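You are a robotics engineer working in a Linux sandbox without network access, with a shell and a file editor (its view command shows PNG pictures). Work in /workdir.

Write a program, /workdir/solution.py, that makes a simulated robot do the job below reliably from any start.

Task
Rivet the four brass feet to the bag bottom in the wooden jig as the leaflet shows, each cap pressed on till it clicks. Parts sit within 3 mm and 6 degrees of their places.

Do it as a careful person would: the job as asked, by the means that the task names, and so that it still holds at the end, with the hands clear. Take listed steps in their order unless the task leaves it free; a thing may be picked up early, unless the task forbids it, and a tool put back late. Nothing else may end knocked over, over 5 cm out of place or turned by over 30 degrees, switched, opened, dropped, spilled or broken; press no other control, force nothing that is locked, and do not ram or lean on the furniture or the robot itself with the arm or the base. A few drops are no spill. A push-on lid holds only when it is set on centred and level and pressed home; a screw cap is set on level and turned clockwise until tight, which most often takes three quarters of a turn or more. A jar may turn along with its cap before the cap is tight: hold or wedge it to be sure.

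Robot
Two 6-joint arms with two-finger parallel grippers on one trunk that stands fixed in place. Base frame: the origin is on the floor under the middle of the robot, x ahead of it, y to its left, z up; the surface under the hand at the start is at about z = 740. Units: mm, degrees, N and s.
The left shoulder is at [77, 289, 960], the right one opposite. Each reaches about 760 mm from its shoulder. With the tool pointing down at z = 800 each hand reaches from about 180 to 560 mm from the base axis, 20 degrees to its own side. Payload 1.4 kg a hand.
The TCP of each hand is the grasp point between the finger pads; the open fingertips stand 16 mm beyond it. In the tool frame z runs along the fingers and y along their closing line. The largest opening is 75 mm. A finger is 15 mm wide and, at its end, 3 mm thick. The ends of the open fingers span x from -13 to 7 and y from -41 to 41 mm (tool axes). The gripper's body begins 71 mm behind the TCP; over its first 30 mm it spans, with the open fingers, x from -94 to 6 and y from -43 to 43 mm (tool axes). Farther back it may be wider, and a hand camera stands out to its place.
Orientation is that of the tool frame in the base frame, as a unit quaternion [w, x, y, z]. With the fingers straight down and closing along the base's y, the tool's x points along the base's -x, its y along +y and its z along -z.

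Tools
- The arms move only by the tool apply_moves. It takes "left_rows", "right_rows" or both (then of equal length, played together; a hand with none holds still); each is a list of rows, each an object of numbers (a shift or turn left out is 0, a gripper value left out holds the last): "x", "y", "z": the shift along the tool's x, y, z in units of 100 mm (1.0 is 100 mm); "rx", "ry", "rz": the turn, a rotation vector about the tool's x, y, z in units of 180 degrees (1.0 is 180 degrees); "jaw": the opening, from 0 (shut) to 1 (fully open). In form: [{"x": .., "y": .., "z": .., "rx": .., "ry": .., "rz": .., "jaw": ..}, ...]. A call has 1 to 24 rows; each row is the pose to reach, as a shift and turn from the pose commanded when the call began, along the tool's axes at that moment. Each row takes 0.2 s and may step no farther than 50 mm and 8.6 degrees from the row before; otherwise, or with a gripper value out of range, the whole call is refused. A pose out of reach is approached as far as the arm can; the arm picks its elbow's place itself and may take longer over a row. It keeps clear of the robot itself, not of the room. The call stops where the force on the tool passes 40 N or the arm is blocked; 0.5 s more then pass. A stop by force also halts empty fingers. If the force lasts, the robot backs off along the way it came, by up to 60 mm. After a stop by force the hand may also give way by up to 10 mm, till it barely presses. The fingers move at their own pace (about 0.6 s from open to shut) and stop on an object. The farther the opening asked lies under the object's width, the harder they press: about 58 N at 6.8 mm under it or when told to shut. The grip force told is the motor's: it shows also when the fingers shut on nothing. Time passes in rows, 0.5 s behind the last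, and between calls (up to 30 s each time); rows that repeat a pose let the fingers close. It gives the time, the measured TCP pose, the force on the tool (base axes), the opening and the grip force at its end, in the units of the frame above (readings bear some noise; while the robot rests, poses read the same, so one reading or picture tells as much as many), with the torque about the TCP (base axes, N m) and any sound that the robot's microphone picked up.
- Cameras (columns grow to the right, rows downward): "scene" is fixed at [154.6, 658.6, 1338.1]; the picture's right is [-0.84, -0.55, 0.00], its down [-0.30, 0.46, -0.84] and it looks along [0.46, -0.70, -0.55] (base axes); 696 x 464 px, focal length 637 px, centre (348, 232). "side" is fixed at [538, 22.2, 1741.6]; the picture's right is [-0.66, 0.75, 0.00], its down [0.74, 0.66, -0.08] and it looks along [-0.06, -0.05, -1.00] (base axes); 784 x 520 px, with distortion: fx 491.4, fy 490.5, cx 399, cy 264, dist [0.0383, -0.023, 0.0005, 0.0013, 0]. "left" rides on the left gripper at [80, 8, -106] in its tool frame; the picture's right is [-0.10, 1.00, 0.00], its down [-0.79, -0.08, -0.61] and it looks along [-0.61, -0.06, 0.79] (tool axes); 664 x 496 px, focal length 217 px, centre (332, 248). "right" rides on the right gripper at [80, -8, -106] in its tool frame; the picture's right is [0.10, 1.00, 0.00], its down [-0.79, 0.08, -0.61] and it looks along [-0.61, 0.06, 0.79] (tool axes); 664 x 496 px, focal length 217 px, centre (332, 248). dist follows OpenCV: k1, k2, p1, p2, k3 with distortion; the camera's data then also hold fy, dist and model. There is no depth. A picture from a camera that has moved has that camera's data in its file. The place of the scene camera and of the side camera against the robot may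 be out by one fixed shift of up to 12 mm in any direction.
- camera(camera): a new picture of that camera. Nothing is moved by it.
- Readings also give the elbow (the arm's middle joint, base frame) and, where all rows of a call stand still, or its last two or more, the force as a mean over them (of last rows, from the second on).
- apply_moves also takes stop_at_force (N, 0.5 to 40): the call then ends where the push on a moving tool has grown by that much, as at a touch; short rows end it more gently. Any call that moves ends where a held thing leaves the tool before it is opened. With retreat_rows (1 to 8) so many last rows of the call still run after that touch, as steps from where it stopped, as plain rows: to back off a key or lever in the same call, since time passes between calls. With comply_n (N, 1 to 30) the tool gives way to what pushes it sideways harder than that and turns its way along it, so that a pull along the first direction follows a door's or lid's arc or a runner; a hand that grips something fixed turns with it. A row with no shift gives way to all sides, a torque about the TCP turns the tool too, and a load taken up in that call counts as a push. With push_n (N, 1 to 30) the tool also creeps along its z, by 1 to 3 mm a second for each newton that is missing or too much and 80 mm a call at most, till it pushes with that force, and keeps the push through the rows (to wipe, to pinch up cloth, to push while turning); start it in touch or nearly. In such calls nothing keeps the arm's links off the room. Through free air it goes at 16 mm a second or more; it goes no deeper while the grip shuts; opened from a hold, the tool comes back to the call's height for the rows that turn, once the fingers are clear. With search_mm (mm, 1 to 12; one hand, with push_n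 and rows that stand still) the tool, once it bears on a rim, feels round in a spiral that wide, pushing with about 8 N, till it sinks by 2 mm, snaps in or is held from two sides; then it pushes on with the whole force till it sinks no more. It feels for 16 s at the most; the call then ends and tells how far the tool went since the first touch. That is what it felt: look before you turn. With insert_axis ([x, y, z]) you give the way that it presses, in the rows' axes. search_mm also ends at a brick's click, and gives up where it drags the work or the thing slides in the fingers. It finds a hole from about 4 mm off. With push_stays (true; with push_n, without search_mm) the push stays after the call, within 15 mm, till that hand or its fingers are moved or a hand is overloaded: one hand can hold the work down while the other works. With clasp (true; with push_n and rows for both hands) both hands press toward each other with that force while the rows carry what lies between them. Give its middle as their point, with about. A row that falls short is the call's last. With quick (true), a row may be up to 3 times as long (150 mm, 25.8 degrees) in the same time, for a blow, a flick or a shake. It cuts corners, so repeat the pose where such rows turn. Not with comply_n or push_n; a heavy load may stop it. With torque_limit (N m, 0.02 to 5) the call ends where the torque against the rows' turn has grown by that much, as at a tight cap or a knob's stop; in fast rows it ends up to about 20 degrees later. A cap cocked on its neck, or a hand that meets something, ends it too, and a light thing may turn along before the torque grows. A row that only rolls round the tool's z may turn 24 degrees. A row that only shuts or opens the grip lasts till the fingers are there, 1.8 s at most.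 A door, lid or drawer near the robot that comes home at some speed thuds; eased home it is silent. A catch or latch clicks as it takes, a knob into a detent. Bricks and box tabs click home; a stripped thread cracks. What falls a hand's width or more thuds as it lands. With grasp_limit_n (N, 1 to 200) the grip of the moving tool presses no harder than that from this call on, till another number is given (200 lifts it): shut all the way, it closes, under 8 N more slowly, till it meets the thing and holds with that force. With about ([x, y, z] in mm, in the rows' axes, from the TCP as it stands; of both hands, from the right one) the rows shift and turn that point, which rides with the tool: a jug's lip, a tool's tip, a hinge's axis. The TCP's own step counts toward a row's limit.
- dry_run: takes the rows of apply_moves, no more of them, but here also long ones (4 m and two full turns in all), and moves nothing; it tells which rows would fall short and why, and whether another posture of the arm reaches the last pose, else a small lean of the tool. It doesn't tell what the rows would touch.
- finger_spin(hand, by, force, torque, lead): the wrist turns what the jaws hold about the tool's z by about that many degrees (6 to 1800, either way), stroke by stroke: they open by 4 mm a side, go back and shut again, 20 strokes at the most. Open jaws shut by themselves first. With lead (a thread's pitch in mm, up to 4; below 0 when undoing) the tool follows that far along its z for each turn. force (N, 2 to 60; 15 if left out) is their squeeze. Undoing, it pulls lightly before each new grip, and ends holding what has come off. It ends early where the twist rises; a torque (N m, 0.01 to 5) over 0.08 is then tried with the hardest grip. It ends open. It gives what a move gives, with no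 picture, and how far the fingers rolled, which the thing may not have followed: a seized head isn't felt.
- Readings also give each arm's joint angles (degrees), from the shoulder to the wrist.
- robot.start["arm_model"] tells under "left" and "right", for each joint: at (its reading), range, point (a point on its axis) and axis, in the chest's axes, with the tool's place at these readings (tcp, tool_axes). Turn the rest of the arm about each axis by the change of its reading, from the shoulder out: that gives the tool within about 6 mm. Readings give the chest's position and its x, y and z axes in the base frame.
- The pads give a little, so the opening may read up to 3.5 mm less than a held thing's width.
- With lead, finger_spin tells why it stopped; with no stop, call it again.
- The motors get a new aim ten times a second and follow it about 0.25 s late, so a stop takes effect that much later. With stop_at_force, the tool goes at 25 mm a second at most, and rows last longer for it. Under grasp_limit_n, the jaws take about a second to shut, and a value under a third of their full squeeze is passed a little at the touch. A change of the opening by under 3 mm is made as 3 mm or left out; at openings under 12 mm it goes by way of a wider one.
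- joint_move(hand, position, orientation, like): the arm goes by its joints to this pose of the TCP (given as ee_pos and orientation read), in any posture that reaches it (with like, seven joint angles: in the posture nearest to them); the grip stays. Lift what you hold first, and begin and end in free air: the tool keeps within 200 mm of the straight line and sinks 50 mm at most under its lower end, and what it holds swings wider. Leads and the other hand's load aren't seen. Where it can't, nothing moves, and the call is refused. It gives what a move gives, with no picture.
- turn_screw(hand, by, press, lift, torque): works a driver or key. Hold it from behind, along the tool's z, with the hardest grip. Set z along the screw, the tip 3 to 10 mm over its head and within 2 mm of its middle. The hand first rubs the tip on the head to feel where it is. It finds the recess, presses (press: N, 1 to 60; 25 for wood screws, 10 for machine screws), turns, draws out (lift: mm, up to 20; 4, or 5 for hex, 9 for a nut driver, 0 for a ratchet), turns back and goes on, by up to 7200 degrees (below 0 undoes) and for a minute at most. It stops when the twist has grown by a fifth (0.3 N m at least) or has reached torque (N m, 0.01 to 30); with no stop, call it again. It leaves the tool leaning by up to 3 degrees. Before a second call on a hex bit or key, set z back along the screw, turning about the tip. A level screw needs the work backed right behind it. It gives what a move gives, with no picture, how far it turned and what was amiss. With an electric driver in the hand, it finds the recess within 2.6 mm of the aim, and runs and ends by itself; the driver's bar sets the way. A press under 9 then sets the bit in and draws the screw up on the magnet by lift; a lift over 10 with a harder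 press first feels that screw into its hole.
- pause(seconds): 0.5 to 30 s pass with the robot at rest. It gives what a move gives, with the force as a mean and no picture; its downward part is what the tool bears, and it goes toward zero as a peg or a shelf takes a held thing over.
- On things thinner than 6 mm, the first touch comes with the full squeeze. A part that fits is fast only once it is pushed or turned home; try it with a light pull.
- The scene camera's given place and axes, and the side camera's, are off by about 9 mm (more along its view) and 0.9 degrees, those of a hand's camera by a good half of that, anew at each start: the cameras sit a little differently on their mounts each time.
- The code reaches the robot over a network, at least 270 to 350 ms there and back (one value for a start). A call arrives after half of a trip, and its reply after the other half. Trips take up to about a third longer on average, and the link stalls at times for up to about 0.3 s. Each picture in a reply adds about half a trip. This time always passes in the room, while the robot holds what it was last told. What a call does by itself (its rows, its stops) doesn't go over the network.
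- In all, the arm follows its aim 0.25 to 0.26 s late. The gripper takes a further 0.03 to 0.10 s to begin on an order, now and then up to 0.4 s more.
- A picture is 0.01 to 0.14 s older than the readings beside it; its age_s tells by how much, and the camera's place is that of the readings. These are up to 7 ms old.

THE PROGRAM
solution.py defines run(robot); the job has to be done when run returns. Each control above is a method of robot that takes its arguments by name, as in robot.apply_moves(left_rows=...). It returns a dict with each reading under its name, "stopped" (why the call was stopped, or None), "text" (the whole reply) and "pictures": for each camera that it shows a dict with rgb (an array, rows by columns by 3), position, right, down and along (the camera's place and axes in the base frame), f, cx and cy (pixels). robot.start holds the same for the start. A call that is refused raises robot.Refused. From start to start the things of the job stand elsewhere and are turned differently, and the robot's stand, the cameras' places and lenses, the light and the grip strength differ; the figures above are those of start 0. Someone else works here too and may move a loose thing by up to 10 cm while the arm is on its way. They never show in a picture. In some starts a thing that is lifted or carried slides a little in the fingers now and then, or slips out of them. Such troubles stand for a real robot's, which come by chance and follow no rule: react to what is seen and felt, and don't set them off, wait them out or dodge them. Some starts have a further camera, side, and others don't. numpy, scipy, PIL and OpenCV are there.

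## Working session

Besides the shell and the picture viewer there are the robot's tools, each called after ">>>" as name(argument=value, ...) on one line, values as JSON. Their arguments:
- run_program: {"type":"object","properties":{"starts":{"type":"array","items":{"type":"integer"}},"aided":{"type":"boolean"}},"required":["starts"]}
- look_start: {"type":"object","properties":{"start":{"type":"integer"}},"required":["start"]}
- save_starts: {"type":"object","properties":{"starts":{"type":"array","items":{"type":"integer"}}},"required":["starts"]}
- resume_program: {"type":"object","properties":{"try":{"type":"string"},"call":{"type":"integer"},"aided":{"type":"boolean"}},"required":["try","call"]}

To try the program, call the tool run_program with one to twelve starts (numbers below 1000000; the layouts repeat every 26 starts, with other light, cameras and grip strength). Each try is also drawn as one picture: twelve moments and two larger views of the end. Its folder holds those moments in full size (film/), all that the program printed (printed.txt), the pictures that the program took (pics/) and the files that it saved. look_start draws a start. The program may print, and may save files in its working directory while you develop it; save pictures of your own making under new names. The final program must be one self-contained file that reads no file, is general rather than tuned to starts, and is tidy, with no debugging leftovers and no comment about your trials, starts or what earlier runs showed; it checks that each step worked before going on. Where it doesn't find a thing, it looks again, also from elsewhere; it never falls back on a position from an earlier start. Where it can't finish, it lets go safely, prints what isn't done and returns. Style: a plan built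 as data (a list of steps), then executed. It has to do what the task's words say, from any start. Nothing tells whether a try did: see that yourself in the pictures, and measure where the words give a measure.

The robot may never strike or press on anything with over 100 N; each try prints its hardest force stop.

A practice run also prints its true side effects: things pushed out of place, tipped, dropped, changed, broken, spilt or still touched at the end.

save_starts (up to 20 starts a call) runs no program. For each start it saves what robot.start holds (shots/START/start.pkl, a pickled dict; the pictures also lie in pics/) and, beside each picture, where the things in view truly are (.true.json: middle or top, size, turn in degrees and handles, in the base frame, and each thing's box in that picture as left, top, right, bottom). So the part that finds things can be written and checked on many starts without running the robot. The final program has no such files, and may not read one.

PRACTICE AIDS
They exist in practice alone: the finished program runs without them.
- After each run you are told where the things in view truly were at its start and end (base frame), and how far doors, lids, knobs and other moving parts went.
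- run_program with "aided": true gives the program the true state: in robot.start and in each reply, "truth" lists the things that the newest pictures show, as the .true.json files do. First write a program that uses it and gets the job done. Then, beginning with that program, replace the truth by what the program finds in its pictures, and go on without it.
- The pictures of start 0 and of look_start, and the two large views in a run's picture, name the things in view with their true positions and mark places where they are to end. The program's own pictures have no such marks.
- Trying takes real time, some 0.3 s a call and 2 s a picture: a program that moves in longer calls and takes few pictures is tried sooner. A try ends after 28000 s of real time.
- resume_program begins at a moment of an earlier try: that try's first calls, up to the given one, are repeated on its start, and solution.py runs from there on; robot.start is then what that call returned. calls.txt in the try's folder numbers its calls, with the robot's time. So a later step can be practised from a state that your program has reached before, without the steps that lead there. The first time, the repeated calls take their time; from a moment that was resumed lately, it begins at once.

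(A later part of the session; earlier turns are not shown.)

>>> run_program(starts=[7,3,12], aided=true)

```text
start 7: the program ran to its end; ended at 397 s after 246 calls; force stops 0; side effects: none; picture: runs/020_start7/film.png
truly, at the start (base frame, mm): red bottom panel middle [545.0, -16.0, 755.0], turned -91.0 degrees; bottom stiffener middle [632.0, -17.0, 756.0], turned -91.0 degrees; brass bag foot middle [500.0, 265.0, 754.0], turned 12.0 degrees; brass bag foot middle [311.0, 65.0, 754.0], turned -176.0 degrees; brass bag foot middle [367.0, -29.0, 754.0], turned 152.0 degrees; brass bag foot middle [572.0, 145.0, 754.0], turned -158.0 degrees; rivet cap middle [540.0, -192.0, 746.0], turned 66.0 degrees; rivet cap middle [667.0, -240.0, 746.0], turned -32.0 degrees; rivet cap middle [396.0, -224.0, 746.0], turned -10.0 degrees; rivet cap middle [306.0, -25.0, 746.0], turned -21.0 degrees; black cord lock plunger middle [460.0, 337.0, 763.0], turned -90.0 degrees; teal cord lock plunger middle [520.0, 337.0, 763.0], turned -90.0 degrees; panel rest middle [590.0, -17.0, 747.0], turned -91.0 degrees; cord lock spring middle [460.0, 393.0, 755.0], turned -90.0 degrees; spring block middle [520.0, 365.0, 746.0], turned -90.0 degrees; red cord lock plunger middle [580.0, 337.0, 763.0], turned -90.0 degrees
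truly, at the end (base frame, mm): red bottom panel middle [545.0, -16.0, 755.0], turned -91.0 degrees; bottom stiffener middle [632.0, -17.0, 756.0], turned -91.0 degrees; brass bag foot middle [500.0, 265.0, 754.0], turned 12.0 degrees; brass bag foot middle [312.0, 73.0, 754.0], turned -167.0 degrees; brass bag foot middle [476.0, -95.0, 764.0], turned 113.0 degrees; brass bag foot middle [572.0, 145.0, 754.0], turned -158.0 degrees; rivet cap middle [540.0, -192.0, 746.0], turned 66.0 degrees; rivet cap middle [667.0, -240.0, 746.0], turned -32.0 degrees; rivet cap middle [396.0, -224.0, 746.0], turned -10.0 degrees; rivet cap middle [306.0, -25.0, 746.0], turned -21.0 degrees; black cord lock plunger middle [460.0, 337.0, 763.0], turned -90.0 degrees; teal cord lock plunger middle [520.0, 337.0, 763.0], turned -90.0 degrees; spring block middle [520.0, 365.0, 746.0], turned -90.0 degrees; barrel block middle [520.0, 755.0, 746.0], turned -90.0 degrees
stand foot 1 in its pocket: the right arm does not reach
stand foot 1 in its pocket: the right arm does not reach
stand foot 2 in its pocket: the left arm does not reach
stand foot 2 in its pocket: the left arm does not reach
stand foot 2 in its pocket: the left arm does not reach
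stand foot 2 in its pocket: the foot is not where it was
stand foot 2 in its pocket: the left arm does not reach
stand foot 2 in its pocket: the foot is not where it was
Not done: stand foot 2 in its pocket; stand foot 3 in its pocket; stand foot 4 in its pocket; lay the red panel on the feet; lay the stiffener on the panel; put the panel rest back; press cap 1 on till it clicks; press cap 2 on till it clicks; press cap 3 on till it clicks; press cap 4 on till it clicks
calls 246 cpu 34

start 3: the program ran to its end; ended at 393 s after 206 calls; force stops 0; side effects: none; picture: runs/020_start3/film.png
truly, at the start (base frame, mm): red bottom panel middle [560.0, -20.0, 755.0], turned -90.0 degrees; bottom stiffener middle [647.0, -20.0, 756.0], turned -90.0 degrees; brass bag foot middle [501.0, 132.0, 754.0], turned -104.0 degrees; brass bag foot middle [569.0, 175.0, 754.0], turned 4.0 degrees; brass bag foot middle [414.0, 193.0, 754.0], turned -120.0 degrees; brass bag foot middle [576.0, 114.0, 754.0], turned 144.0 degrees; rivet cap middle [415.0, -226.0, 746.0], turned -37.0 degrees; rivet cap middle [511.0, -275.0, 746.0], turned -3.0 degrees; rivet cap middle [626.0, -171.0, 746.0], turned 155.0 degrees; rivet cap middle [583.0, -275.0, 746.0], turned 168.0 degrees; cord lock spring middle [460.0, 393.0, 755.0], turned -90.0 degrees; black cord lock plunger middle [460.0, 337.0, 763.0], turned -90.0 degrees; cord lock spring middle [520.0, 393.0, 755.0], turned -90.0 degrees; teal cord lock plunger middle [520.0, 337.0, 763.0], turned -90.0 degrees; spring block middle [520.0, 365.0, 746.0], turned -90.0 degrees; cord lock spring middle [580.0, 393.0, 755.0], turned -90.0 degrees
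truly, at the end (base frame, mm): red bottom panel middle [560.0, -20.0, 755.0], turned -90.0 degrees; bottom stiffener middle [647.0, -20.0, 756.0], turned -90.0 degrees; brass bag foot middle [489.0, 104.0, 749.0], turned -19.0 degrees; brass bag foot middle [569.0, 175.0, 754.0], turned 4.0 degrees; brass bag foot middle [475.0, -94.0, 764.0], turned -146.0 degrees; brass bag foot middle [576.0, 114.0, 754.0], turned 144.0 degrees; rivet cap middle [415.0, -226.0, 746.0], turned -37.0 degrees; rivet cap middle [511.0, -275.0, 746.0], turned -3.0 degrees; rivet cap middle [626.0, -171.0, 746.0], turned 155.0 degrees; rivet cap middle [583.0, -275.0, 746.0], turned 168.0 degrees; cord lock spring middle [460.0, 393.0, 755.0], turned -90.0 degrees; black cord lock plunger middle [460.0, 337.0, 763.0], turned -90.0 degrees; cord lock spring middle [520.0, 393.0, 755.0], turned -90.0 degrees; teal cord lock plunger middle [520.0, 337.0, 763.0], turned -90.0 degrees; spring block middle [520.0, 365.0, 746.0], turned -90.0 degrees; cord lock spring middle [580.0, 393.0, 755.0], turned -90.0 degrees
stand foot 2 in its pocket: the left arm does not reach
stand foot 2 in its pocket: the foot is not where it was
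stand foot 2 in its pocket: the foot is not where it was
stand foot 2 in its pocket: the foot is not where it was
stand foot 2 in its pocket: the foot is not where it was
stand foot 2 in its pocket: the foot is not where it was
Not done: stand foot 2 in its pocket; stand foot 3 in its pocket; stand foot 4 in its pocket; lay the red panel on the feet; lay the stiffener on the panel; put the panel rest back; press cap 1 on till it clicks; press cap 2 on till it clicks; press cap 3 on till it clicks; press cap 4 on till it clicks
calls 206 cpu 26

start 12: the program ran to its end; ended at 1294 s after 707 calls; force stops 0; side effects: none; picture: runs/020_start12/film.png
truly, at the start (base frame, mm): red bottom panel middle [606.0, -120.0, 755.0], turned -96.0 degrees; bottom stiffener middle [692.0, -128.0, 756.0], turned -96.0 degrees; brass bag foot middle [575.0, -273.0, 754.0], turned 49.0 degrees; brass bag foot middle [579.0, 176.0, 754.0], turned -79.0 degrees; brass bag foot middle [689.0, 74.0, 754.0], turned -19.0 degrees; brass bag foot middle [432.0, 15.0, 754.0], turned 29.0 degrees; rivet cap middle [399.0, -101.0, 746.0], turned -18.0 degrees; rivet cap middle [421.0, -394.0, 746.0], turned 86.0 degrees; rivet cap middle [401.0, -171.0, 746.0], turned 73.0 degrees; rivet cap middle [351.0, -332.0, 746.0], turned 91.0 degrees; cord lock spring middle [510.0, 293.0, 755.0], turned -90.0 degrees; black cord lock plunger middle [510.0, 237.0, 763.0], turned -90.0 degrees; cord lock spring middle [570.0, 293.0, 755.0], turned -90.0 degrees; spring block middle [570.0, 265.0, 746.0], turned -90.0 degrees; teal cord lock plunger middle [570.0, 237.0, 763.0], turned -90.0 degrees; cord lock spring middle [630.0, 293.0, 755.0], turned -90.0 degrees
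truly, at the end (base frame, mm): red bottom panel middle [606.0, -120.0, 755.0], turned -96.0 degrees; bottom stiffener middle [692.0, -128.0, 756.0], turned -96.0 degrees; brass bag foot middle [526.0, -195.0, 764.0], turned 63.0 degrees; brass bag foot middle [527.0, -44.0, 764.0], turned -100.0 degrees; brass bag foot middle [486.0, -46.0, 759.0], turned -87.0 degrees; brass bag foot middle [519.0, -169.0, 765.0], turned 20.0 degrees; rivet cap middle [399.0, -101.0, 746.0], turned -18.0 degrees; rivet cap middle [421.0, -394.0, 746.0], turned 86.0 degrees; rivet cap middle [401.0, -171.0, 746.0], turned 73.0 degrees; rivet cap middle [351.0, -332.0, 746.0], turned 91.0 degrees; cord lock spring middle [510.0, 293.0, 755.0], turned -90.0 degrees; black cord lock plunger middle [510.0, 237.0, 763.0], turned -90.0 degrees; cord lock spring middle [570.0, 293.0, 755.0], turned -90.0 degrees; spring block middle [570.0, 265.0, 746.0], turned -90.0 degrees; barrel block middle [570.0, 655.0, 746.0], turned -90.0 degrees; teal cord lock plunger middle [570.0, 237.0, 763.0], turned -90.0 degrees
stand foot 1 in its pocket: the foot does not sit right
stand foot 1 in its pocket: the foot is not where it was
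stand foot 2 in its pocket: the foot can't be brought to its place as it is held
stand foot 2 in its pocket: the right arm does not reach
stand foot 3 in its pocket: a foot is missing
stand foot 3 in its pocket: a foot is missing
stand foot 3 in its pocket: a foot is missing
stand foot 3 in its pocket: a foot is missing
stand foot 3 in its pocket: a foot is missing
stand foot 3 in its pocket: a foot is missing
Not done: stand foot 3 in its pocket; stand foot 4 in its pocket; lay the red panel on the feet; lay the stiffener on the panel; put the panel rest back; press cap 1 on till it clicks; press cap 2 on till it clicks; press cap 3 on till it clicks; press cap 4 on till it clicks
calls 707 cpu 71
```

```bash
cd /workdir; ls; wc -l src/*.py; cat mk.sh; ls runs | tail -20
```

```text
__pycache__
cal1.pkl
cal1.py
cal2.pkl
cal2.py
cal3.py
cal4.pkl
cal4.py
cal5.py
common.py
dev.py
e1.py
e2.py
e3.py
e4.py
e5.py
ed.py
fing.pkl
fing.py
lay.py
ld.py
meas.py
mk.sh
mo.py
pics
reach.py
replay.py
runs
rv.py
shots
solution.py
src
start0
sv.py
t1.py
t10.pkl
t10.py
t10b.pkl
t11.py
t12.py
t13.py
t14.py
t15.py
t16.py
t17.py
t18.py
t19.py
t2.py
t20.py
t21.py
t22.py
t23.py
t24.py
t25.py
t26.py
t27.py
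t28.py
t29.py
t3.pkl
t3.py
t30.py
t31.py
t32.py
t33.py
t34.py
t35.py
t36.py
t4.py
t5.py
t6.py
t7.py
t8.pkl
t8.py
t9.py
v
  253 src/arm.py
  227 src/bench.py
   84 src/devlog.py
   81 src/gripper.py
  165 src/hands.py
  161 src/holds.py
  262 src/job.py
   89 src/kin.py
   34 src/probe1.py
   31 src/probe2.py
   12 src/probe3.py
   15 src/probe4.py
   80 src/reach.py
  238 src/things.py
  227 src/vis.py
 1959 total
#!/bin/bash
# usage: mk.sh extra modules...
cd /workdir; (for m in kin vis things gripper arm bench reach holds hands ${JOB-job} "$@"; do cat src/$m.py; echo; echo; done) | sed -e :a -e '/^\n*$/{$d;N;ba' -e '}' > solution.py; python -m py_compile solution.py && wc -l solution.py
014_start13
014_start14
014_start2
014_start4
014_start7
015_start14
016_start12
016_start14
017_start12
017_start14
018_start10
018_start2
018_start3
018_start4
019_start10
019_start2
019_start3
020_start12
020_start3
020_start7
```

```bash
cd /workdir; cat src/kin.py src/vis.py src/things.py src/gripper.py
```

```text
import math
from collections import namedtuple

import cv2
import numpy as np
from scipy import ndimage
from scipy.spatial.transform import Rotation

UP = np.array([0.0, 0.0, 1.0])
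SIDE = {"left": 1.0, "right": -1.0}
SHOULDER_Z, SHOULDER_OUT, UPPER_ARM, FOREARM, FOREARM_BEND, WRIST = 960.0, 20.0, 264.0, 252.23, 13.76, 74.0
WRIST_TO_TCP = np.array([44.0, 0.0, 166.3])
JOINT_LOW = np.array([-148.0, -88.0, 2.0, -88.0, 2.0, -118.0])
JOINT_HIGH = np.array([173.0, 118.0, 175.0, 88.0, 178.0, 118.0])


def unit(v):
    v = np.asarray(v, float)
    return v / np.linalg.norm(v)


def from_rotvec(v):
    return cv2.Rodrigues(np.radians(np.asarray(v, float)))[0]


def rotvec(R):
    return np.degrees(Rotation.from_matrix(R).as_rotvec())


def rot(axis, degrees):
    return from_rotvec(unit(axis) * degrees)


def heading(degrees):
    return np.array([math.cos(math.radians(degrees)), math.sin(math.radians(degrees)), 0.0])


def arm_base(hand):
    return np.array([60.0, 300.0 * SIDE[hand], SHOULDER_Z])


def arm_points(hand, q):
    """Shoulder, elbow, the two wrist points, the TCP and the tool's axes at joint angles q."""
    s = SIDE[hand]
    out = heading(-s * q[0])
    across = np.array([-out[1], out[0], 0.0])

    def link(angle):
        return math.sin(math.radians(angle)) * out + math.cos(math.radians(angle)) * UP

    shoulder = arm_base(hand) + SHOULDER_OUT * out
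    elbow = shoulder + UPPER_ARM * link(q[1])
    wrist = elbow + FOREARM * link(q[1] + q[2] - FOREARM_BEND)
    along, swing = link(q[1] + q[2] + q[3]), link(q[1] + q[2] + q[3] - 90.0)
    R = rot(s * swing, q[4] - 90.0) @ np.column_stack([-swing, across, along]) @ rot(UP, -s * q[5])
    knuckle = wrist + WRIST * along
    return shoulder, elbow, wrist, knuckle, knuckle + R @ WRIST_TO_TCP, R


def forward(hand, q):
    return arm_points(hand, q)[4:]


def inverse(hand, p, R):
    """Joint angles for a TCP pose (elbow up), or None where it is out of reach."""
    s = SIDE[hand]
    v = p - R @ WRIST_TO_TCP - arm_base(hand)
    azimuth = math.degrees(math.atan2(v[1], v[0]))
    out = heading(azimuth)
    across = np.array([-out[1], out[0], 0.0])
    z = R[:, 2]
    pitch = math.atan2(z @ out, z[2]) % (2 * math.pi)
    r = v @ out - SHOULDER_OUT - WRIST * math.sin(pitch)
    h = v[2] - WRIST * math.cos(pitch)
    c = (r * r + h * h - UPPER_ARM ** 2 - FOREARM ** 2) / (2 * UPPER_ARM * FOREARM)
    if abs(c) > 1:
        return None
    bend = math.acos(c)
    q1 = math.degrees(math.atan2(r, h) - math.atan2(FOREARM * math.sin(bend), UPPER_ARM + FOREARM * c))
    q2 = math.degrees(bend) + FOREARM_BEND
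    q4 = 90.0 + s * math.degrees(math.asin(np.clip(z @ across, -1, 1)))
    swing = -math.cos(pitch) * out + math.sin(pitch) * UP
    q5 = -s * math.degrees(math.atan2(swing @ R[:, 1], -swing @ R[:, 0]))
    return np.array([-s * azimuth, q1, q2, math.degrees(pitch) - q1 - q2, q4, q5])


def tool_axes(yaw, lean=0.0, roll=0.0):
    """Tool looking along the heading yaw, its tip leant ahead by lean and to the left by roll."""
    return rot(UP, yaw) @ rot([1, 0, 0], roll) @ rot([0, 1, 0], -lean) @ np.diag([-1.0, 1.0, -1.0])
TABLE_Z = 740.0
GREY = 110.0
EDGE_NOISE = 1.6


class Pose:
    """A rigid placement: rotation R and position p."""

    def __init__(self, p=(0.0, 0.0, 0.0), R=None):
        self.p = np.array(p, float)
        self.R = np.eye(3) if R is None else np.array(R, float)

    def __matmul__(self, other):
        return Pose(self.p + self.R @ other.p, self.R @ other.R)

    def __call__(self, points):
        return np.asarray(points, float) @ self.R.T + self.p

    def inv(self):
        return Pose(-self.R.T @ self.p, self.R.T)

    def moved(self, shift=(0.0, 0.0, 0.0), turn=None):
        """Shifted, and turned about its own origin, along the outer axes."""
        return Pose(self.p + shift, self.R if turn is None else from_rotvec(turn) @ self.R)

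    def offset_to(self, other):
        return np.concatenate([other.p - self.p, rotvec(other.R @ self.R.T)])

    @property
    def yaw(self):
        return math.degrees(math.atan2(self.R[1, 0], self.R[0, 0]))


def flat_pose(x, y, z, yaw=0.0):
    return Pose((x, y, z), rot(UP, yaw))


class View:
    """A picture with its camera; its colours are scaled so that the table is a neutral grey."""

    def __init__(self, picture, pose=None):
        self.image = np.asarray(picture["rgb"], np.float32)
        self.given = Pose(picture["position"], Rotation.from_matrix(
            np.column_stack([picture["right"], picture["down"], picture["along"]])).as_matrix())
        self.pose = pose or self.given
        self.f = np.array([picture["f"], picture.get("fy", picture["f"])], float)
        self.centre = np.array([picture["cx"] - 0.5, picture["cy"] - 0.5])
        self.dist = np.array(picture["dist"], float) if "dist" in picture else None
        self.hidden = np.zeros(self.image.shape[:2], np.uint8)
        self.slopes = {}

    def balance(self):
        xs, ys = np.meshgrid(np.arange(260.0, 700.0, 8.0), np.arange(-450.0, 330.0, 8.0))
        uv = self.project(np.column_stack([xs.ravel(), ys.ravel(), np.full(xs.size, TABLE_Z)]))
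        uv = uv[self.sees(uv)]
        colours = self.sample(uv) if len(uv) > 50 else self.image.reshape(-1, 3)[::50]
        level = colours.mean(axis=1)
        colours = colours[(np.ptp(colours, axis=1) < 0.35 * level) & (level > 0.7 * np.median(level))]
        if len(colours):
            self.image = self.image * (GREY / np.median(colours, axis=0)).astype(np.float32)
        return self

    def project(self, points, pose=None):
        pose = pose or self.pose
        v = (np.asarray(points, float) - pose.p) @ pose.R
        xy = np.clip(v[..., :2] / np.maximum(v[..., 2:], 1e-3), -20, 20)
        if self.dist is not None:
            k1, k2, p1, p2, k3 = self.dist
            x, y = xy[..., 0], xy[..., 1]
            r2 = x * x + y * y
            gain = np.where(r2 < 1.5, 1 + r2 * (k1 + r2 * (k2 + r2 * k3)), 2.0)
            xy = np.stack([x * gain + 2 * p1 * x * y + p2 * (r2 + 2 * x * x),
                           y * gain + p1 * (r2 + 2 * y * y) + 2 * p2 * x * y], axis=-1)
        return xy * self.f + self.centre

    def sees(self, uv, margin=2):
        h, w = self.hidden.shape
        u, v = np.rint(uv[..., 0]).astype(int), np.rint(uv[..., 1]).astype(int)
        inside = (u >= margin) & (u < w - margin) & (v >= margin) & (v < h - margin)
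        return inside & (self.hidden[np.clip(v, 0, h - 1), np.clip(u, 0, w - 1)] == 0)

    def sample(self, uv, image=None):
        image = self.image if image is None else image
        grid = np.asarray(uv, np.float32)
        grid = grid[:, None] if grid.ndim == 2 else grid
        out = cv2.remap(image, grid[..., 0], grid[..., 1], cv2.INTER_LINEAR, borderMode=cv2.BORDER_REPLICATE)
        return out[:, 0] if np.ndim(uv) == 2 else out

    def edge_scores(self, uv, normal, tint, blur=0.8):
        """For each row of pixels, how well edges with these normals show there (0 to 1)."""
        if blur not in self.slopes:
            smooth = cv2.GaussianBlur(self.image, (0, 0), blur)
            self.slopes[blur] = [np.ascontiguousarray(np.gradient(smooth, axis=axis)) for axis in (1, 0)]
        right, down = (self.sample(uv, slope) for slope in self.slopes[blur])
        across = right * normal[:, :1] + down * normal[:, 1:]
        along = right * normal[:, 1:] - down * normal[:, :1]
        tinted = np.sum(across * tint, axis=2) - np.abs(np.sum(along * tint, axis=2))
        plain = np.sqrt(np.mean(across ** 2, axis=2)) - np.sqrt(np.mean(along ** 2, axis=2))
        strength = np.where(tint.any(axis=1), tinted, plain) * self.sees(uv)
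        return np.mean(np.tanh(np.maximum(strength * (1.0 + blur) / 9.0, -0.3)), axis=1)

    def outline_mask(self, solids, grow=2, pose=None):
        """The pixels covered by the convex hulls of these sets of points."""
        pose = pose or self.pose
        mask = np.zeros_like(self.hidden)
        for points in solids:
            points = points[(points - pose.p) @ pose.R[:, 2] > 5.0]
            if len(points) > 2:
                cv2.fillConvexPoly(mask, cv2.convexHull(np.rint(self.project(points, pose)).astype(np.int32)), 1)
        return cv2.dilate(mask, np.ones((2 * grow + 1,) * 2, np.uint8)) if grow else mask


class Edges:
    """Points on a thing's edges in its own frame, each with a neighbour along the edge and a point on the thing's side of it.

    tint weighs red, green and blue so that the thing stands out; a zero tint takes any contrast."""

    def __init__(self, points, along, inward, tint):
        self.points = np.asarray(points, float).reshape(-1, 3)
        self.along = np.broadcast_to(np.asarray(along, float), self.points.shape)
        self.inward = np.broadcast_to(np.asarray(inward, float), self.points.shape)
        self.tint = np.broadcast_to(np.asarray(tint, float), self.points.shape)

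    def __len__(self):
        return len(self.points)

    def __getitem__(self, keep):
        return Edges(self.points[keep], self.along[keep], self.inward[keep], self.tint[keep])

    def __add__(self, other):
        return Edges(*(np.vstack([getattr(self, k), getattr(other, k)]) for k in ("points", "along", "inward", "tint")))

    def placed(self, pose):
        return Edges(pose(self.points), self.along @ pose.R.T, self.inward @ pose.R.T, self.tint)

    def in_picture(self, view):
        """Pixels of the points, and unit normals that point into the thing."""
        uv = view.project(self.points)
        along = view.project(self.points + 0.1 * self.along) - uv
        normal = along[:, ::-1] * [-1.0, 1.0] / np.maximum(np.linalg.norm(along, axis=1, keepdims=True), 1e-9)
        side = np.sum(normal * (view.project(self.points + 0.1 * self.inward) - uv), axis=1, keepdims=True)
        return uv, normal * np.where(side < 0, -1.0, 1.0)


def edge_strength(view, uv, normal, tint, steps):
    """The contrast across each edge at these pixel offsets along its normal."""
    lines = uv[:, None] + steps[None, :, None] * normal[:, None]
    sideways = normal[:, None, ::-1] * [-0.8, 0.8]
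    change = sum(view.sample(lines + 0.7 * normal[:, None] + k * sideways)
                 - view.sample(lines - 0.7 * normal[:, None] + k * sideways) for k in (-1, 0, 1)) / 3
    tinted = np.einsum("nkc,nc->nk", change, tint)
    return np.where(tint.any(axis=1, keepdims=True), tinted, np.sqrt(np.mean(change ** 2, axis=2)))


def match_edges(view, edges, reach, floor=3.0):
    """For each edge point: pixel, normal, offset to the picture's edge and a weight (0 where there is none)."""
    uv, normal = edges.in_picture(view)
    steps = np.arange(-reach - 0.5, reach + 0.51, 0.5)
    strength = edge_strength(view, uv, normal, edges.tint, steps)
    middle = strength[:, 1:-1]
    peaks = np.where((middle >= strength[:, :-2]) & (middle > strength[:, 2:]), middle, 0.0)
    best = np.argmax(peaks * np.exp(-0.5 * (steps[1:-1] / reach) ** 2), axis=1)
    rows = np.arange(len(uv))
    before, top, after = (strength[rows, best + k] for k in range(3))
    offset = steps[best + 1] + 0.25 * (before - after) / np.minimum(before - 2 * top + after, -1e-6)
    weight = np.clip((peaks[rows, best] - floor) / (2 * floor), 0.0, 1.0)
    return uv, normal, np.where(weight > 0, offset, 0.0), weight


def fit_edges(sights, sigma, reaches, start=None):
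    """Adjusts parameters (prior: zero, with spread sigma) till modelled edges lie on the pictures' edges.

    sights(x) gives a list of (view, edges, pixels): the visible edges for the parameters x, and a
    function that gives their pixels for parameters near x.  Returns the parameters, their
    covariance and the share of edge points that were met."""
    sigma = np.asarray(sigma, float)
    root = np.diag(1 / sigma) if sigma.ndim == 1 else np.linalg.cholesky(np.linalg.inv(sigma)).T
    n = len(root)
    x = np.zeros(n) if start is None else np.array(start, float)
    information, share = root.T @ root, 0.0
    for reach in reaches:
        slopes, offsets, weights = [], [], []
        for view, edges, pixels in sights(x):
            if len(edges):
                uv, normal, offset, weight = match_edges(view, edges, reach)
                slopes.append(np.column_stack([np.sum((pixels(x + 0.01 * e) - uv) * normal, axis=1) / 0.01 for e in np.eye(n)]))
                offsets.append(offset)
                weights.append(weight)
        if not slopes:
            return x, np.linalg.inv(root.T @ root), 0.0
        J, offset, weight = np.vstack(slopes), np.concatenate(offsets), np.concatenate(weights)
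        step = np.zeros(n)
        for scale in np.geomspace(reach, max(0.5, reach / 5), 6):
            w = weight / (1 + ((offset - J @ step) / scale) ** 2) ** 2 / EDGE_NOISE ** 2
            information = J.T @ (J * w[:, None]) + root.T @ root
            step = np.linalg.solve(information, J.T @ (w * offset) - root.T @ root @ x)
        x = x + step
        share = float(np.mean((weight > 0) & (np.abs(offset - J @ step) < 1.0)))
    return x, np.linalg.inv(information), share


def ring(radius, count, centre=(0.0, 0.0, 0.0)):
    """Points of a level circle, and its outward normals."""
    a = np.linspace(0, 2 * np.pi, count, endpoint=False)
    out = np.column_stack([np.cos(a), np.sin(a), np.zeros(count)])
    return centre + radius * out, out


def rounded_outline(length, width, radius, step=3.0):
    """Points round a level rectangle with rounded corners, and its outward normals."""
    a, b = length / 2 - radius, width / 2 - radius
    points, normals = [], []
    for s in (1.0, -1.0):
        for x in np.linspace(-a, a, int(2 * a / step)):
            points.append((x, s * width / 2, 0.0))
            normals.append((0.0, s, 0.0))
        for y in np.linspace(-b, b, int(3 * b / step)):
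            points.append((s * length / 2, y, 0.0))
            normals.append((s, 0.0, 0.0))
    for out in (heading(angle) for angle in range(15, 360, 30)):
        points.append(np.sign(out) * [a, b, 0.0] + radius * out)
        normals.append(out)
    return np.array(points), np.array(normals)


def level_edges(points, inward, tint):
    return Edges(points, np.cross(UP, inward), inward, tint)
ANY, DARK, BRIGHT = (0.0, 0.0, 0.0), (-0.33, -0.33, -0.33), (0.33, 0.33, 0.33)
WOOD, PALE_WOOD = (0.55, 0.0, -1.0), (0.6, 0.3, -0.3)
RED, BRASS, GOLD = (0.5, -0.9, 0.0), (0.0, 0.4, -0.9), (0.4, 0.3, -0.55)
HOLES = np.array([(x, y, 0.0) for y in (16.0, -16.0) for x in (75.0, -75.0)])


class Slab:
    """An upright prism whose outline is a rounded rectangle or a circle."""

    def __init__(self, length, width, radius, bottom, top, x=0.0, y=0.0):
        self.half, self.radius = np.array([length, width]) / 2, radius
        self.bottom, self.top, self.at = bottom, top, np.array([x, y, 0.0])
        self.outline, self.out = ring(radius, 12 + 2 * int(radius)) if length == 2 * radius else rounded_outline(length, width, radius)
        self.outline = self.outline + self.at

    def distance(self, points):
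        flat = np.abs(points[..., :2] - self.at[:2]) - self.half + self.radius
        across = np.linalg.norm(np.maximum(flat, 0), axis=-1) + np.minimum(flat.max(axis=-1), 0) - self.radius
        along = np.maximum(self.bottom - points[..., 2], points[..., 2] - self.top)
        return np.hypot(np.maximum(across, 0), np.maximum(along, 0)) + np.minimum(np.maximum(across, along), 0)

    def corners(self):
        return np.vstack([self.outline + UP * self.bottom, self.outline + UP * self.top])

    def facing(self, eye):
        """How squarely the wall at each outline point faces the eye."""
        sight = eye - self.outline - UP * self.top
        return np.sum(sight * self.out, axis=1) / np.linalg.norm(sight, axis=1)

    def silhouette(self, eye, tint):
        wall, along = self.facing(eye) > 0, np.cross(UP, self.out)
        top = Edges(self.outline + UP * self.top, along, np.where(wall[:, None], -UP, -self.out), tint)
        bottom = Edges(self.outline + UP * self.bottom, along, np.where(wall[:, None], UP, -self.out), tint)
        return top[wall != (eye[2] > self.top)] + bottom[wall != (eye[2] < self.bottom)]

    def flanks(self, eye, tint):
        """The two lines at which a round slab's wall turns out of sight."""
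        range_ = max(np.linalg.norm(eye[:2]), self.radius)
        heights = np.arange(self.bottom + 1.5, self.top - 1.0, 1.5 * np.linalg.norm(eye) / range_)[range_ > 0.4 * abs(eye[2])].ravel()
        outs = [heading(math.degrees(math.atan2(eye[1], eye[0]) + side * math.acos(self.radius / range_))) for side in (1, -1)]
        left, right = (Edges(self.radius * out + np.outer(heights, UP), UP, -out, tint) for out in outs)
        return left + right


def disc(radius, bottom, top):
    return Slab(2 * radius, 2 * radius, radius, bottom, top)


class Thing:
    """Something on the table: slabs at a pose."""
    slabs = ()

    def __init__(self, pose, slabs=None):
        self.pose = pose
        self.slabs = slabs or self.slabs
        self.hull = np.vstack([slab.corners() for slab in self.slabs])
        self.extent = np.linalg.norm(self.hull, axis=1).max()

    def distance(self, points, pose=None):
        local = (pose or self.pose).inv()(points)
        return np.min([slab.distance(local) for slab in self.slabs], axis=0)

    @property
    def tilt(self):
        return math.degrees(math.acos(np.clip(self.pose.R[2, 2], -1, 1)))


class Jig(Thing):
    """Its origin is the middle of its top."""
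    name, height, pocket_radius, pocket_depth = "jig", 16.0, 9.55, 5.35
    slabs = (Slab(219.2, 74.55, 5.0, -15.4, -0.25),)

    def edges(self, eye):
        slab = self.slabs[0]
        sight = eye - slab.outline
        slant = np.degrees(np.arctan2(np.sum(sight * slab.out, axis=1), sight[:, 2]))
        edges = level_edges(slab.outline + 0.75 * slab.out + 0.5 * UP, -slab.out, WOOD)[(slant < -3.0) & (slant > -58.0)]
        edges = edges + Edges(slab.outline + UP * slab.bottom, np.cross(UP, slab.out), UP, WOOD)[slant > 12.0]
        edges = edges + level_edges(slab.outline + UP * slab.top, -slab.out, BRIGHT)[slab.facing(eye) > 0.3]
        for hole in HOLES:
            rim, out = ring(self.pocket_radius, 24, hole)
            floor = level_edges(rim - UP * self.pocket_depth, -out, BRIGHT)
            edges = edges + level_edges(rim, out, BRIGHT) + floor[np.sum((eye - rim) * out, axis=1) < -0.5 * eye[2]]
        return edges


class Plate(Thing):
    """Its origin is the middle of its underside."""
    turns, squeeze = (0.0, 180.0), 15.0

    def edges(self, eye):
        edges = self.outline_edges(eye)
        for hole in HOLES:
            edges = edges + level_edges(*ring(3.6, 10, hole + UP * self.height), self.hole_tint)
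        return edges


class Panel(Plate):
    name, width, height, hole_tint = "red panel", 57.6, 3.0, (0.6, 0.0, 0.0)
    approach, release, seat_height, entry = 75.0, 68.0, 8.3, 15.0
    slabs = (Slab(199.4, 57.2, 12.3, 0.0, height),)

    def outline_edges(self, eye):
        return self.slabs[0].silhouette(eye, RED)


class Stiffener(Plate):
    name, width, height, hole_tint = "stiffener", 49.6, 4.0, ANY
    approach, release, seat_height, entry = 68.0, 60.0, 11.2, 12.0
    slabs = (Slab(183.2, 49.4, 7.0, 0.0, height),)

    def outline_edges(self, eye):
        slab = self.slabs[0]
        top, facing = slab.outline + UP * self.height, slab.facing(eye)
        return level_edges(top, -slab.out, BRIGHT)[facing > 0.25] + level_edges(top, -slab.out, ANY)[facing < 0.05]


class Rest(Thing):
    """The two rails and the bar that carry the plates; its origin is the middle of its top."""
    name, width, height = "rest", 10.0, 0.0
    approach, release, squeeze, turns = 28.0, 24.0, 40.0, (0.0,)
    slabs = (Slab(width, 150.0, 1.0, -14.0, 0.0, x=-45.0), Slab(width, 150.0, 1.0, -14.0, 0.0, x=45.0), Slab(90.0, 10.0, 1.0, -14.0, -8.0))

    home = None

    def edges(self, eye):
        left, right = (level_edges(rail.outline, -rail.out, PALE_WOOD) for rail in self.slabs[:2])
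        return left + right

    def carries(self, thing):
        return isinstance(thing, Plate) and bool(np.all(np.abs(self.pose.inv()(thing.pose.p)) < (45.0, 75.0, 3.0)))


class Part(Thing):
    """A small round part; the fingertips take it at pinch_height."""
    turns = range(-180, 180, 15)

    def stances(self):
        """The ways it can come to rest on a level top whose middle is the origin."""
        body = self.slabs[0]
        on_side = Pose((-body.top / 2, 0.0, body.radius), rot([0, 1, 0], 90.0))
        return [Pose()] + [flat_pose(0.0, 0.0, 0.0, yaw) @ on_side for yaw in range(0, 360, 20)]


class Foot(Part):
    """Its origin is the middle of its sole."""
    name, width, shoulder, height = "foot", 6.0, 14.0, 29.0
    approach, release, squeeze, pinch_height, seat_height, entry = 26.0, 18.0, 30.0, 18.0, -5.8, 5.8
    slabs = (disc(9.0, 0.0, shoulder), disc(3.0, shoulder, height))
    sole, shaft = disc(8.6, 1.2, shoulder), disc(2.9, shoulder, height - 2.0)

    def edges(self, eye):
        body, post = self.slabs
        rays = unit(eye) * np.arange(1.5, 30.0, 2.0)[:, None]
        edges = Edges(self.sole.outline + UP * self.sole.bottom, np.cross(UP, self.sole.out), UP, BRASS)[self.sole.facing(eye) > 0.3]
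        if eye[2] > self.shoulder:
            edges = edges + level_edges(body.outline + UP * self.shoulder, -body.out, GOLD)
        edges = edges + body.flanks(eye, BRASS)
        edges = edges[post.distance(edges.points[:, None] + rays).min(axis=1) > 0.7]
        shaft = self.shaft.flanks(eye, BRASS)
        return edges + shaft[body.distance(shaft.points[:, None] + np.vstack([rays, -rays])).min(axis=1) > 0.7]


class Cap(Part):
    """Its origin is the middle of its mouth."""
    name, width, height = "cap", 16.0, 12.0
    approach, release, squeeze, pinch_height, seat_height, entry = 30.0, 24.0, 40.0, 2.5, 15.2, 8.0
    slabs = (disc(7.9, 0.2, 9.5), disc(6.0, 9.5, height + 0.1))

    def stances(self):
        return super().stances() + [Pose(UP * self.height, rot([0, 1, 0], 180.0))]

    def edges(self, eye):
        body, crown = self.slabs
        facing = body.facing(eye)
        edges = body.flanks(eye, ANY) + level_edges(body.outline + UP * body.top, -body.out, ANY)[facing > -0.25]
        edges = edges + level_edges(body.outline + UP * body.bottom, -body.out, ANY)[(facing > 0.3) | (eye[2] < 0.0)]
        return edges + level_edges(crown.outline + UP * crown.top, -crown.out, ANY)[np.full(len(crown.out), eye[2] > self.height)]


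def unhidden(points, eye, things):
    """Which points have none of these things at them or in front of them."""
    clear = np.ones(len(points), bool)
    sight = eye - points
    sight /= np.linalg.norm(sight, axis=1, keepdims=True)
    for thing in things:
        ahead = np.maximum(np.sum((thing.pose.p - points) * sight, axis=1), 0.0)
        near = clear & (np.linalg.norm(points + ahead[:, None] * sight - thing.pose.p, axis=1) < thing.extent + 2.0)
        depth = np.full(near.sum(), 1.0)
        for _ in range(12 if near.any() else 0):
            gap = thing.distance(points[near] + depth[:, None] * sight[near])
            clear[near] &= gap > np.minimum(0.25 * depth - 0.5, 1.0)
            depth += np.maximum(gap, 1.0)
    return clear


def visible_edges(view, thing, others, pose=None):
    """The edges of a thing that the view shows, in the thing's own frame."""
    pose = pose or thing.pose
    edges = thing.edges(pose.inv()(view.pose.p))
    edges = edges[view.sees(view.project(pose(edges.points)))]
    return edges[unhidden(pose(edges.points), view.pose.p, [other for other in others if other is not thing])]


def fit_thing(views, thing, base, others, sigma, reaches, start=None):
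    """The pose near base at which the thing's edges lie on those of the views, the share met and how many there were."""
    count = [0]

    def sights(x):
        pose = base.moved(x[:3], x[3:])
        seen = [(view, visible_edges(view, thing, others, pose)) for view in views]
        count[0] = sum(len(edges) for _, edges in seen)
        return [(view, edges.placed(pose), lambda y, v=view, e=edges: v.project(base.moved(y[:3], y[3:])(e.points)))
                for view, edges in seen]

    x, _, share = fit_edges(sights, sigma, reaches, start)
    return base.moved(x[:3], x[3:]), share, count[0]


def shift_scores(view, thing, pose, shifts, blur=0.8):
    """How well the view shows the thing's edges at each of these shifts of a pose (0 to 1)."""
    edges = thing.edges(pose.inv()(view.pose.p)).placed(pose)
    edges = edges[::1 + len(edges) // 100]
    return view.edge_scores(view.project(edges.points + shifts[:, None]), edges.in_picture(view)[1], edges.tint, blur)


def best_pose(views, thing, poses, shifts, blur=0.8):
    """Of these poses, each with these shifts, the one at which the views show the thing best, and how well."""
    scores = np.array([np.mean([shift_scores(view, thing, pose, shifts, blur) for view in views], axis=0) for pose in poses])
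    k, j = np.unravel_index(scores.argmax(), scores.shape)
    return poses[k].moved(shifts[j]), float(scores[k, j])


def grid(reach, step, axes=np.eye(3)[:2]):
    """Shifts over a disc of the plane of two axes."""
    ticks = np.arange(-int(reach / step), int(reach / step) + 1) * step
    plane = np.stack(np.meshgrid(ticks, ticks), axis=-1).reshape(-1, 2)
    return plane[np.linalg.norm(plane, axis=1) <= reach] @ axes
FULL_OPENING = 75.0
FINGER_FRONT, FINGER_TIP = 6.2, 16.0
FINGER_Z = np.array([16.0, 13.5, 8.0, 0.0, -9.0, -16.0, -24.0, -32.0, -42.0, -62.0])
FINGER_THICK = np.array([2.8, 3.4, 4.6, 6.1, 7.7, 10.4, 13.7, 17.1, 21.3, 22.0])
FINGER_BACK = np.array([-5.0, -8.0, -13.6, -21.4, -29.2, -35.4, -42.4, -49.1, -58.5, -80.0])


def finger_profile(z, values):
    return np.interp(-np.asarray(z, float), -FINGER_Z, values)


def box_points(low, high, step):
    ticks = [np.linspace(a, b, 2 + int((b - a) / step)) for a, b in zip(low, high)]
    points = np.stack(np.meshgrid(*ticks), axis=-1).reshape(-1, 3)
    return points[np.any((points == low) | (points == high), axis=1)]


def finger_points():
    """Points on a finger whose pad lies in the plane y = 0."""
    points = []
    for z in np.concatenate([np.arange(16.0, -20.0, -3.0), np.arange(-20.0, -63.0, -6.0)]):
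        back, thick = finger_profile(z, FINGER_BACK), finger_profile(z, FINGER_THICK)
        for share in np.linspace(0.0, 1.0, int(min((FINGER_FRONT - back) / 3.0, 8.0)) + 1):
            x = FINGER_FRONT + share * (back - FINGER_FRONT)
            points += [(x, 0.0, z), (x, thick + share * (3.0 - thick) * 0.7, z)]
        points += [(FINGER_FRONT, y, z) for y in np.arange(4.0, thick - 2.0, 4.0)]
    return np.array(points)


FINGER = finger_points()
HEEL = box_points((-100.0, 0.0, -72.0), (FINGER_FRONT, 22.0, -62.0), 12.0)
PALM = box_points((-94.0, -43.0, -101.0), (6.0, 43.0, -71.0), 12.0)
RACK = box_points((-10.0, -38.0, -71.0), (6.0, 38.0, -54.0), 12.0)
MOTOR = np.vstack([ring(33.0, 16, (-44.0, 0.0, z))[0] for z in (-101.0, -130.0, -160.0, -200.0)])
CAMERA_BOOM = np.vstack([np.array([92.0, 0.0, -122.0]) + box_points((-1.0,) * 3, (1.0,) * 3, 1.0) @ rot([0, 1, 0], 38.0) * 13.0,
                         np.linspace((0.0, 0.0, -140.0), (80.0, 0.0, -120.0), 8)])


def gripper_solids(opening):
    """The gripper as convex sets of points in the tool frame."""
    apart = np.array([0.0, opening / 2, 0.0])
    moving = (FINGER[FINGER[:, 2] >= -11.0], FINGER[FINGER[:, 2] <= -11.0], HEEL)
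    return [(part + apart) * (1.0, side, 1.0) for part in moving for side in (1.0, -1.0)] + [RACK, PALM, MOTOR]


def gripper_points(opening):
    return np.vstack(gripper_solids(opening) + [CAMERA_BOOM])


def finger_edges(opening):
    """The fingers' outline as the hand's camera sees it."""
    def front(z):
        return np.column_stack([np.full(len(z), 6.0), opening / 2 + finger_profile(z, FINGER_THICK), z])

    def back(z):
        return np.column_stack([finger_profile(z, FINGER_BACK), opening / 2 + np.interp(-z, (-11, 0, 32), (0.23, 0.66, 2.42)), z])

    edges = Edges([(6.4, opening / 2 + y, FINGER_TIP) for y in (0.8, 1.0, 1.2)], (0, 1, 0), -UP, DARK)
    for line, z, inward in ((front, np.linspace(13, -41, 36), -1.0), (back, np.linspace(10, -31, 20), 1.0)):
        edges = edges + Edges(line(z), line(z - 0.3) - line(z + 0.3), (0.0, inward, 0.0), DARK)
    return edges + edges.placed(Pose(R=np.diag([1.0, -1.0, 1.0])))


def fit_mount(picture, given, opening):
    """Where the camera sits on the gripper, from the open fingers in its picture: pose, covariance and share of edges met."""
    view, edges = View(picture), finger_edges(opening)
    view.image = 60.0 * np.log(view.image + 15.0)

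    def sights(x):
        view.pose = given.moved(x[:3], x[3:])
        return [(view, edges, lambda y: view.project(edges.points, given.moved(y[:3], y[3:])))]

    fits = []
    for depth in (-16.0, -8.0, 0.0, 8.0, 16.0):
        view.pose = given.moved(depth * given.R[:, 2])
        shifts = grid(16.0, 0.6, given.R.T[:2])
        scores = view.edge_scores(view.project(edges.points + shifts[:, None]), edges.in_picture(view)[1], edges.tint)
        start = np.concatenate([depth * given.R[:, 2] - shifts[scores.argmax()], np.zeros(3)])
        fits.append(fit_edges(sights, (5.0, 5.0, 5.0, 0.4, 0.4, 0.4), (6, 4, 3, 2), start))
    x, covariance, share = max(fits, key=lambda fit: fit[2])
    return given.moved(x[:3], x[3:]), covariance, share
```

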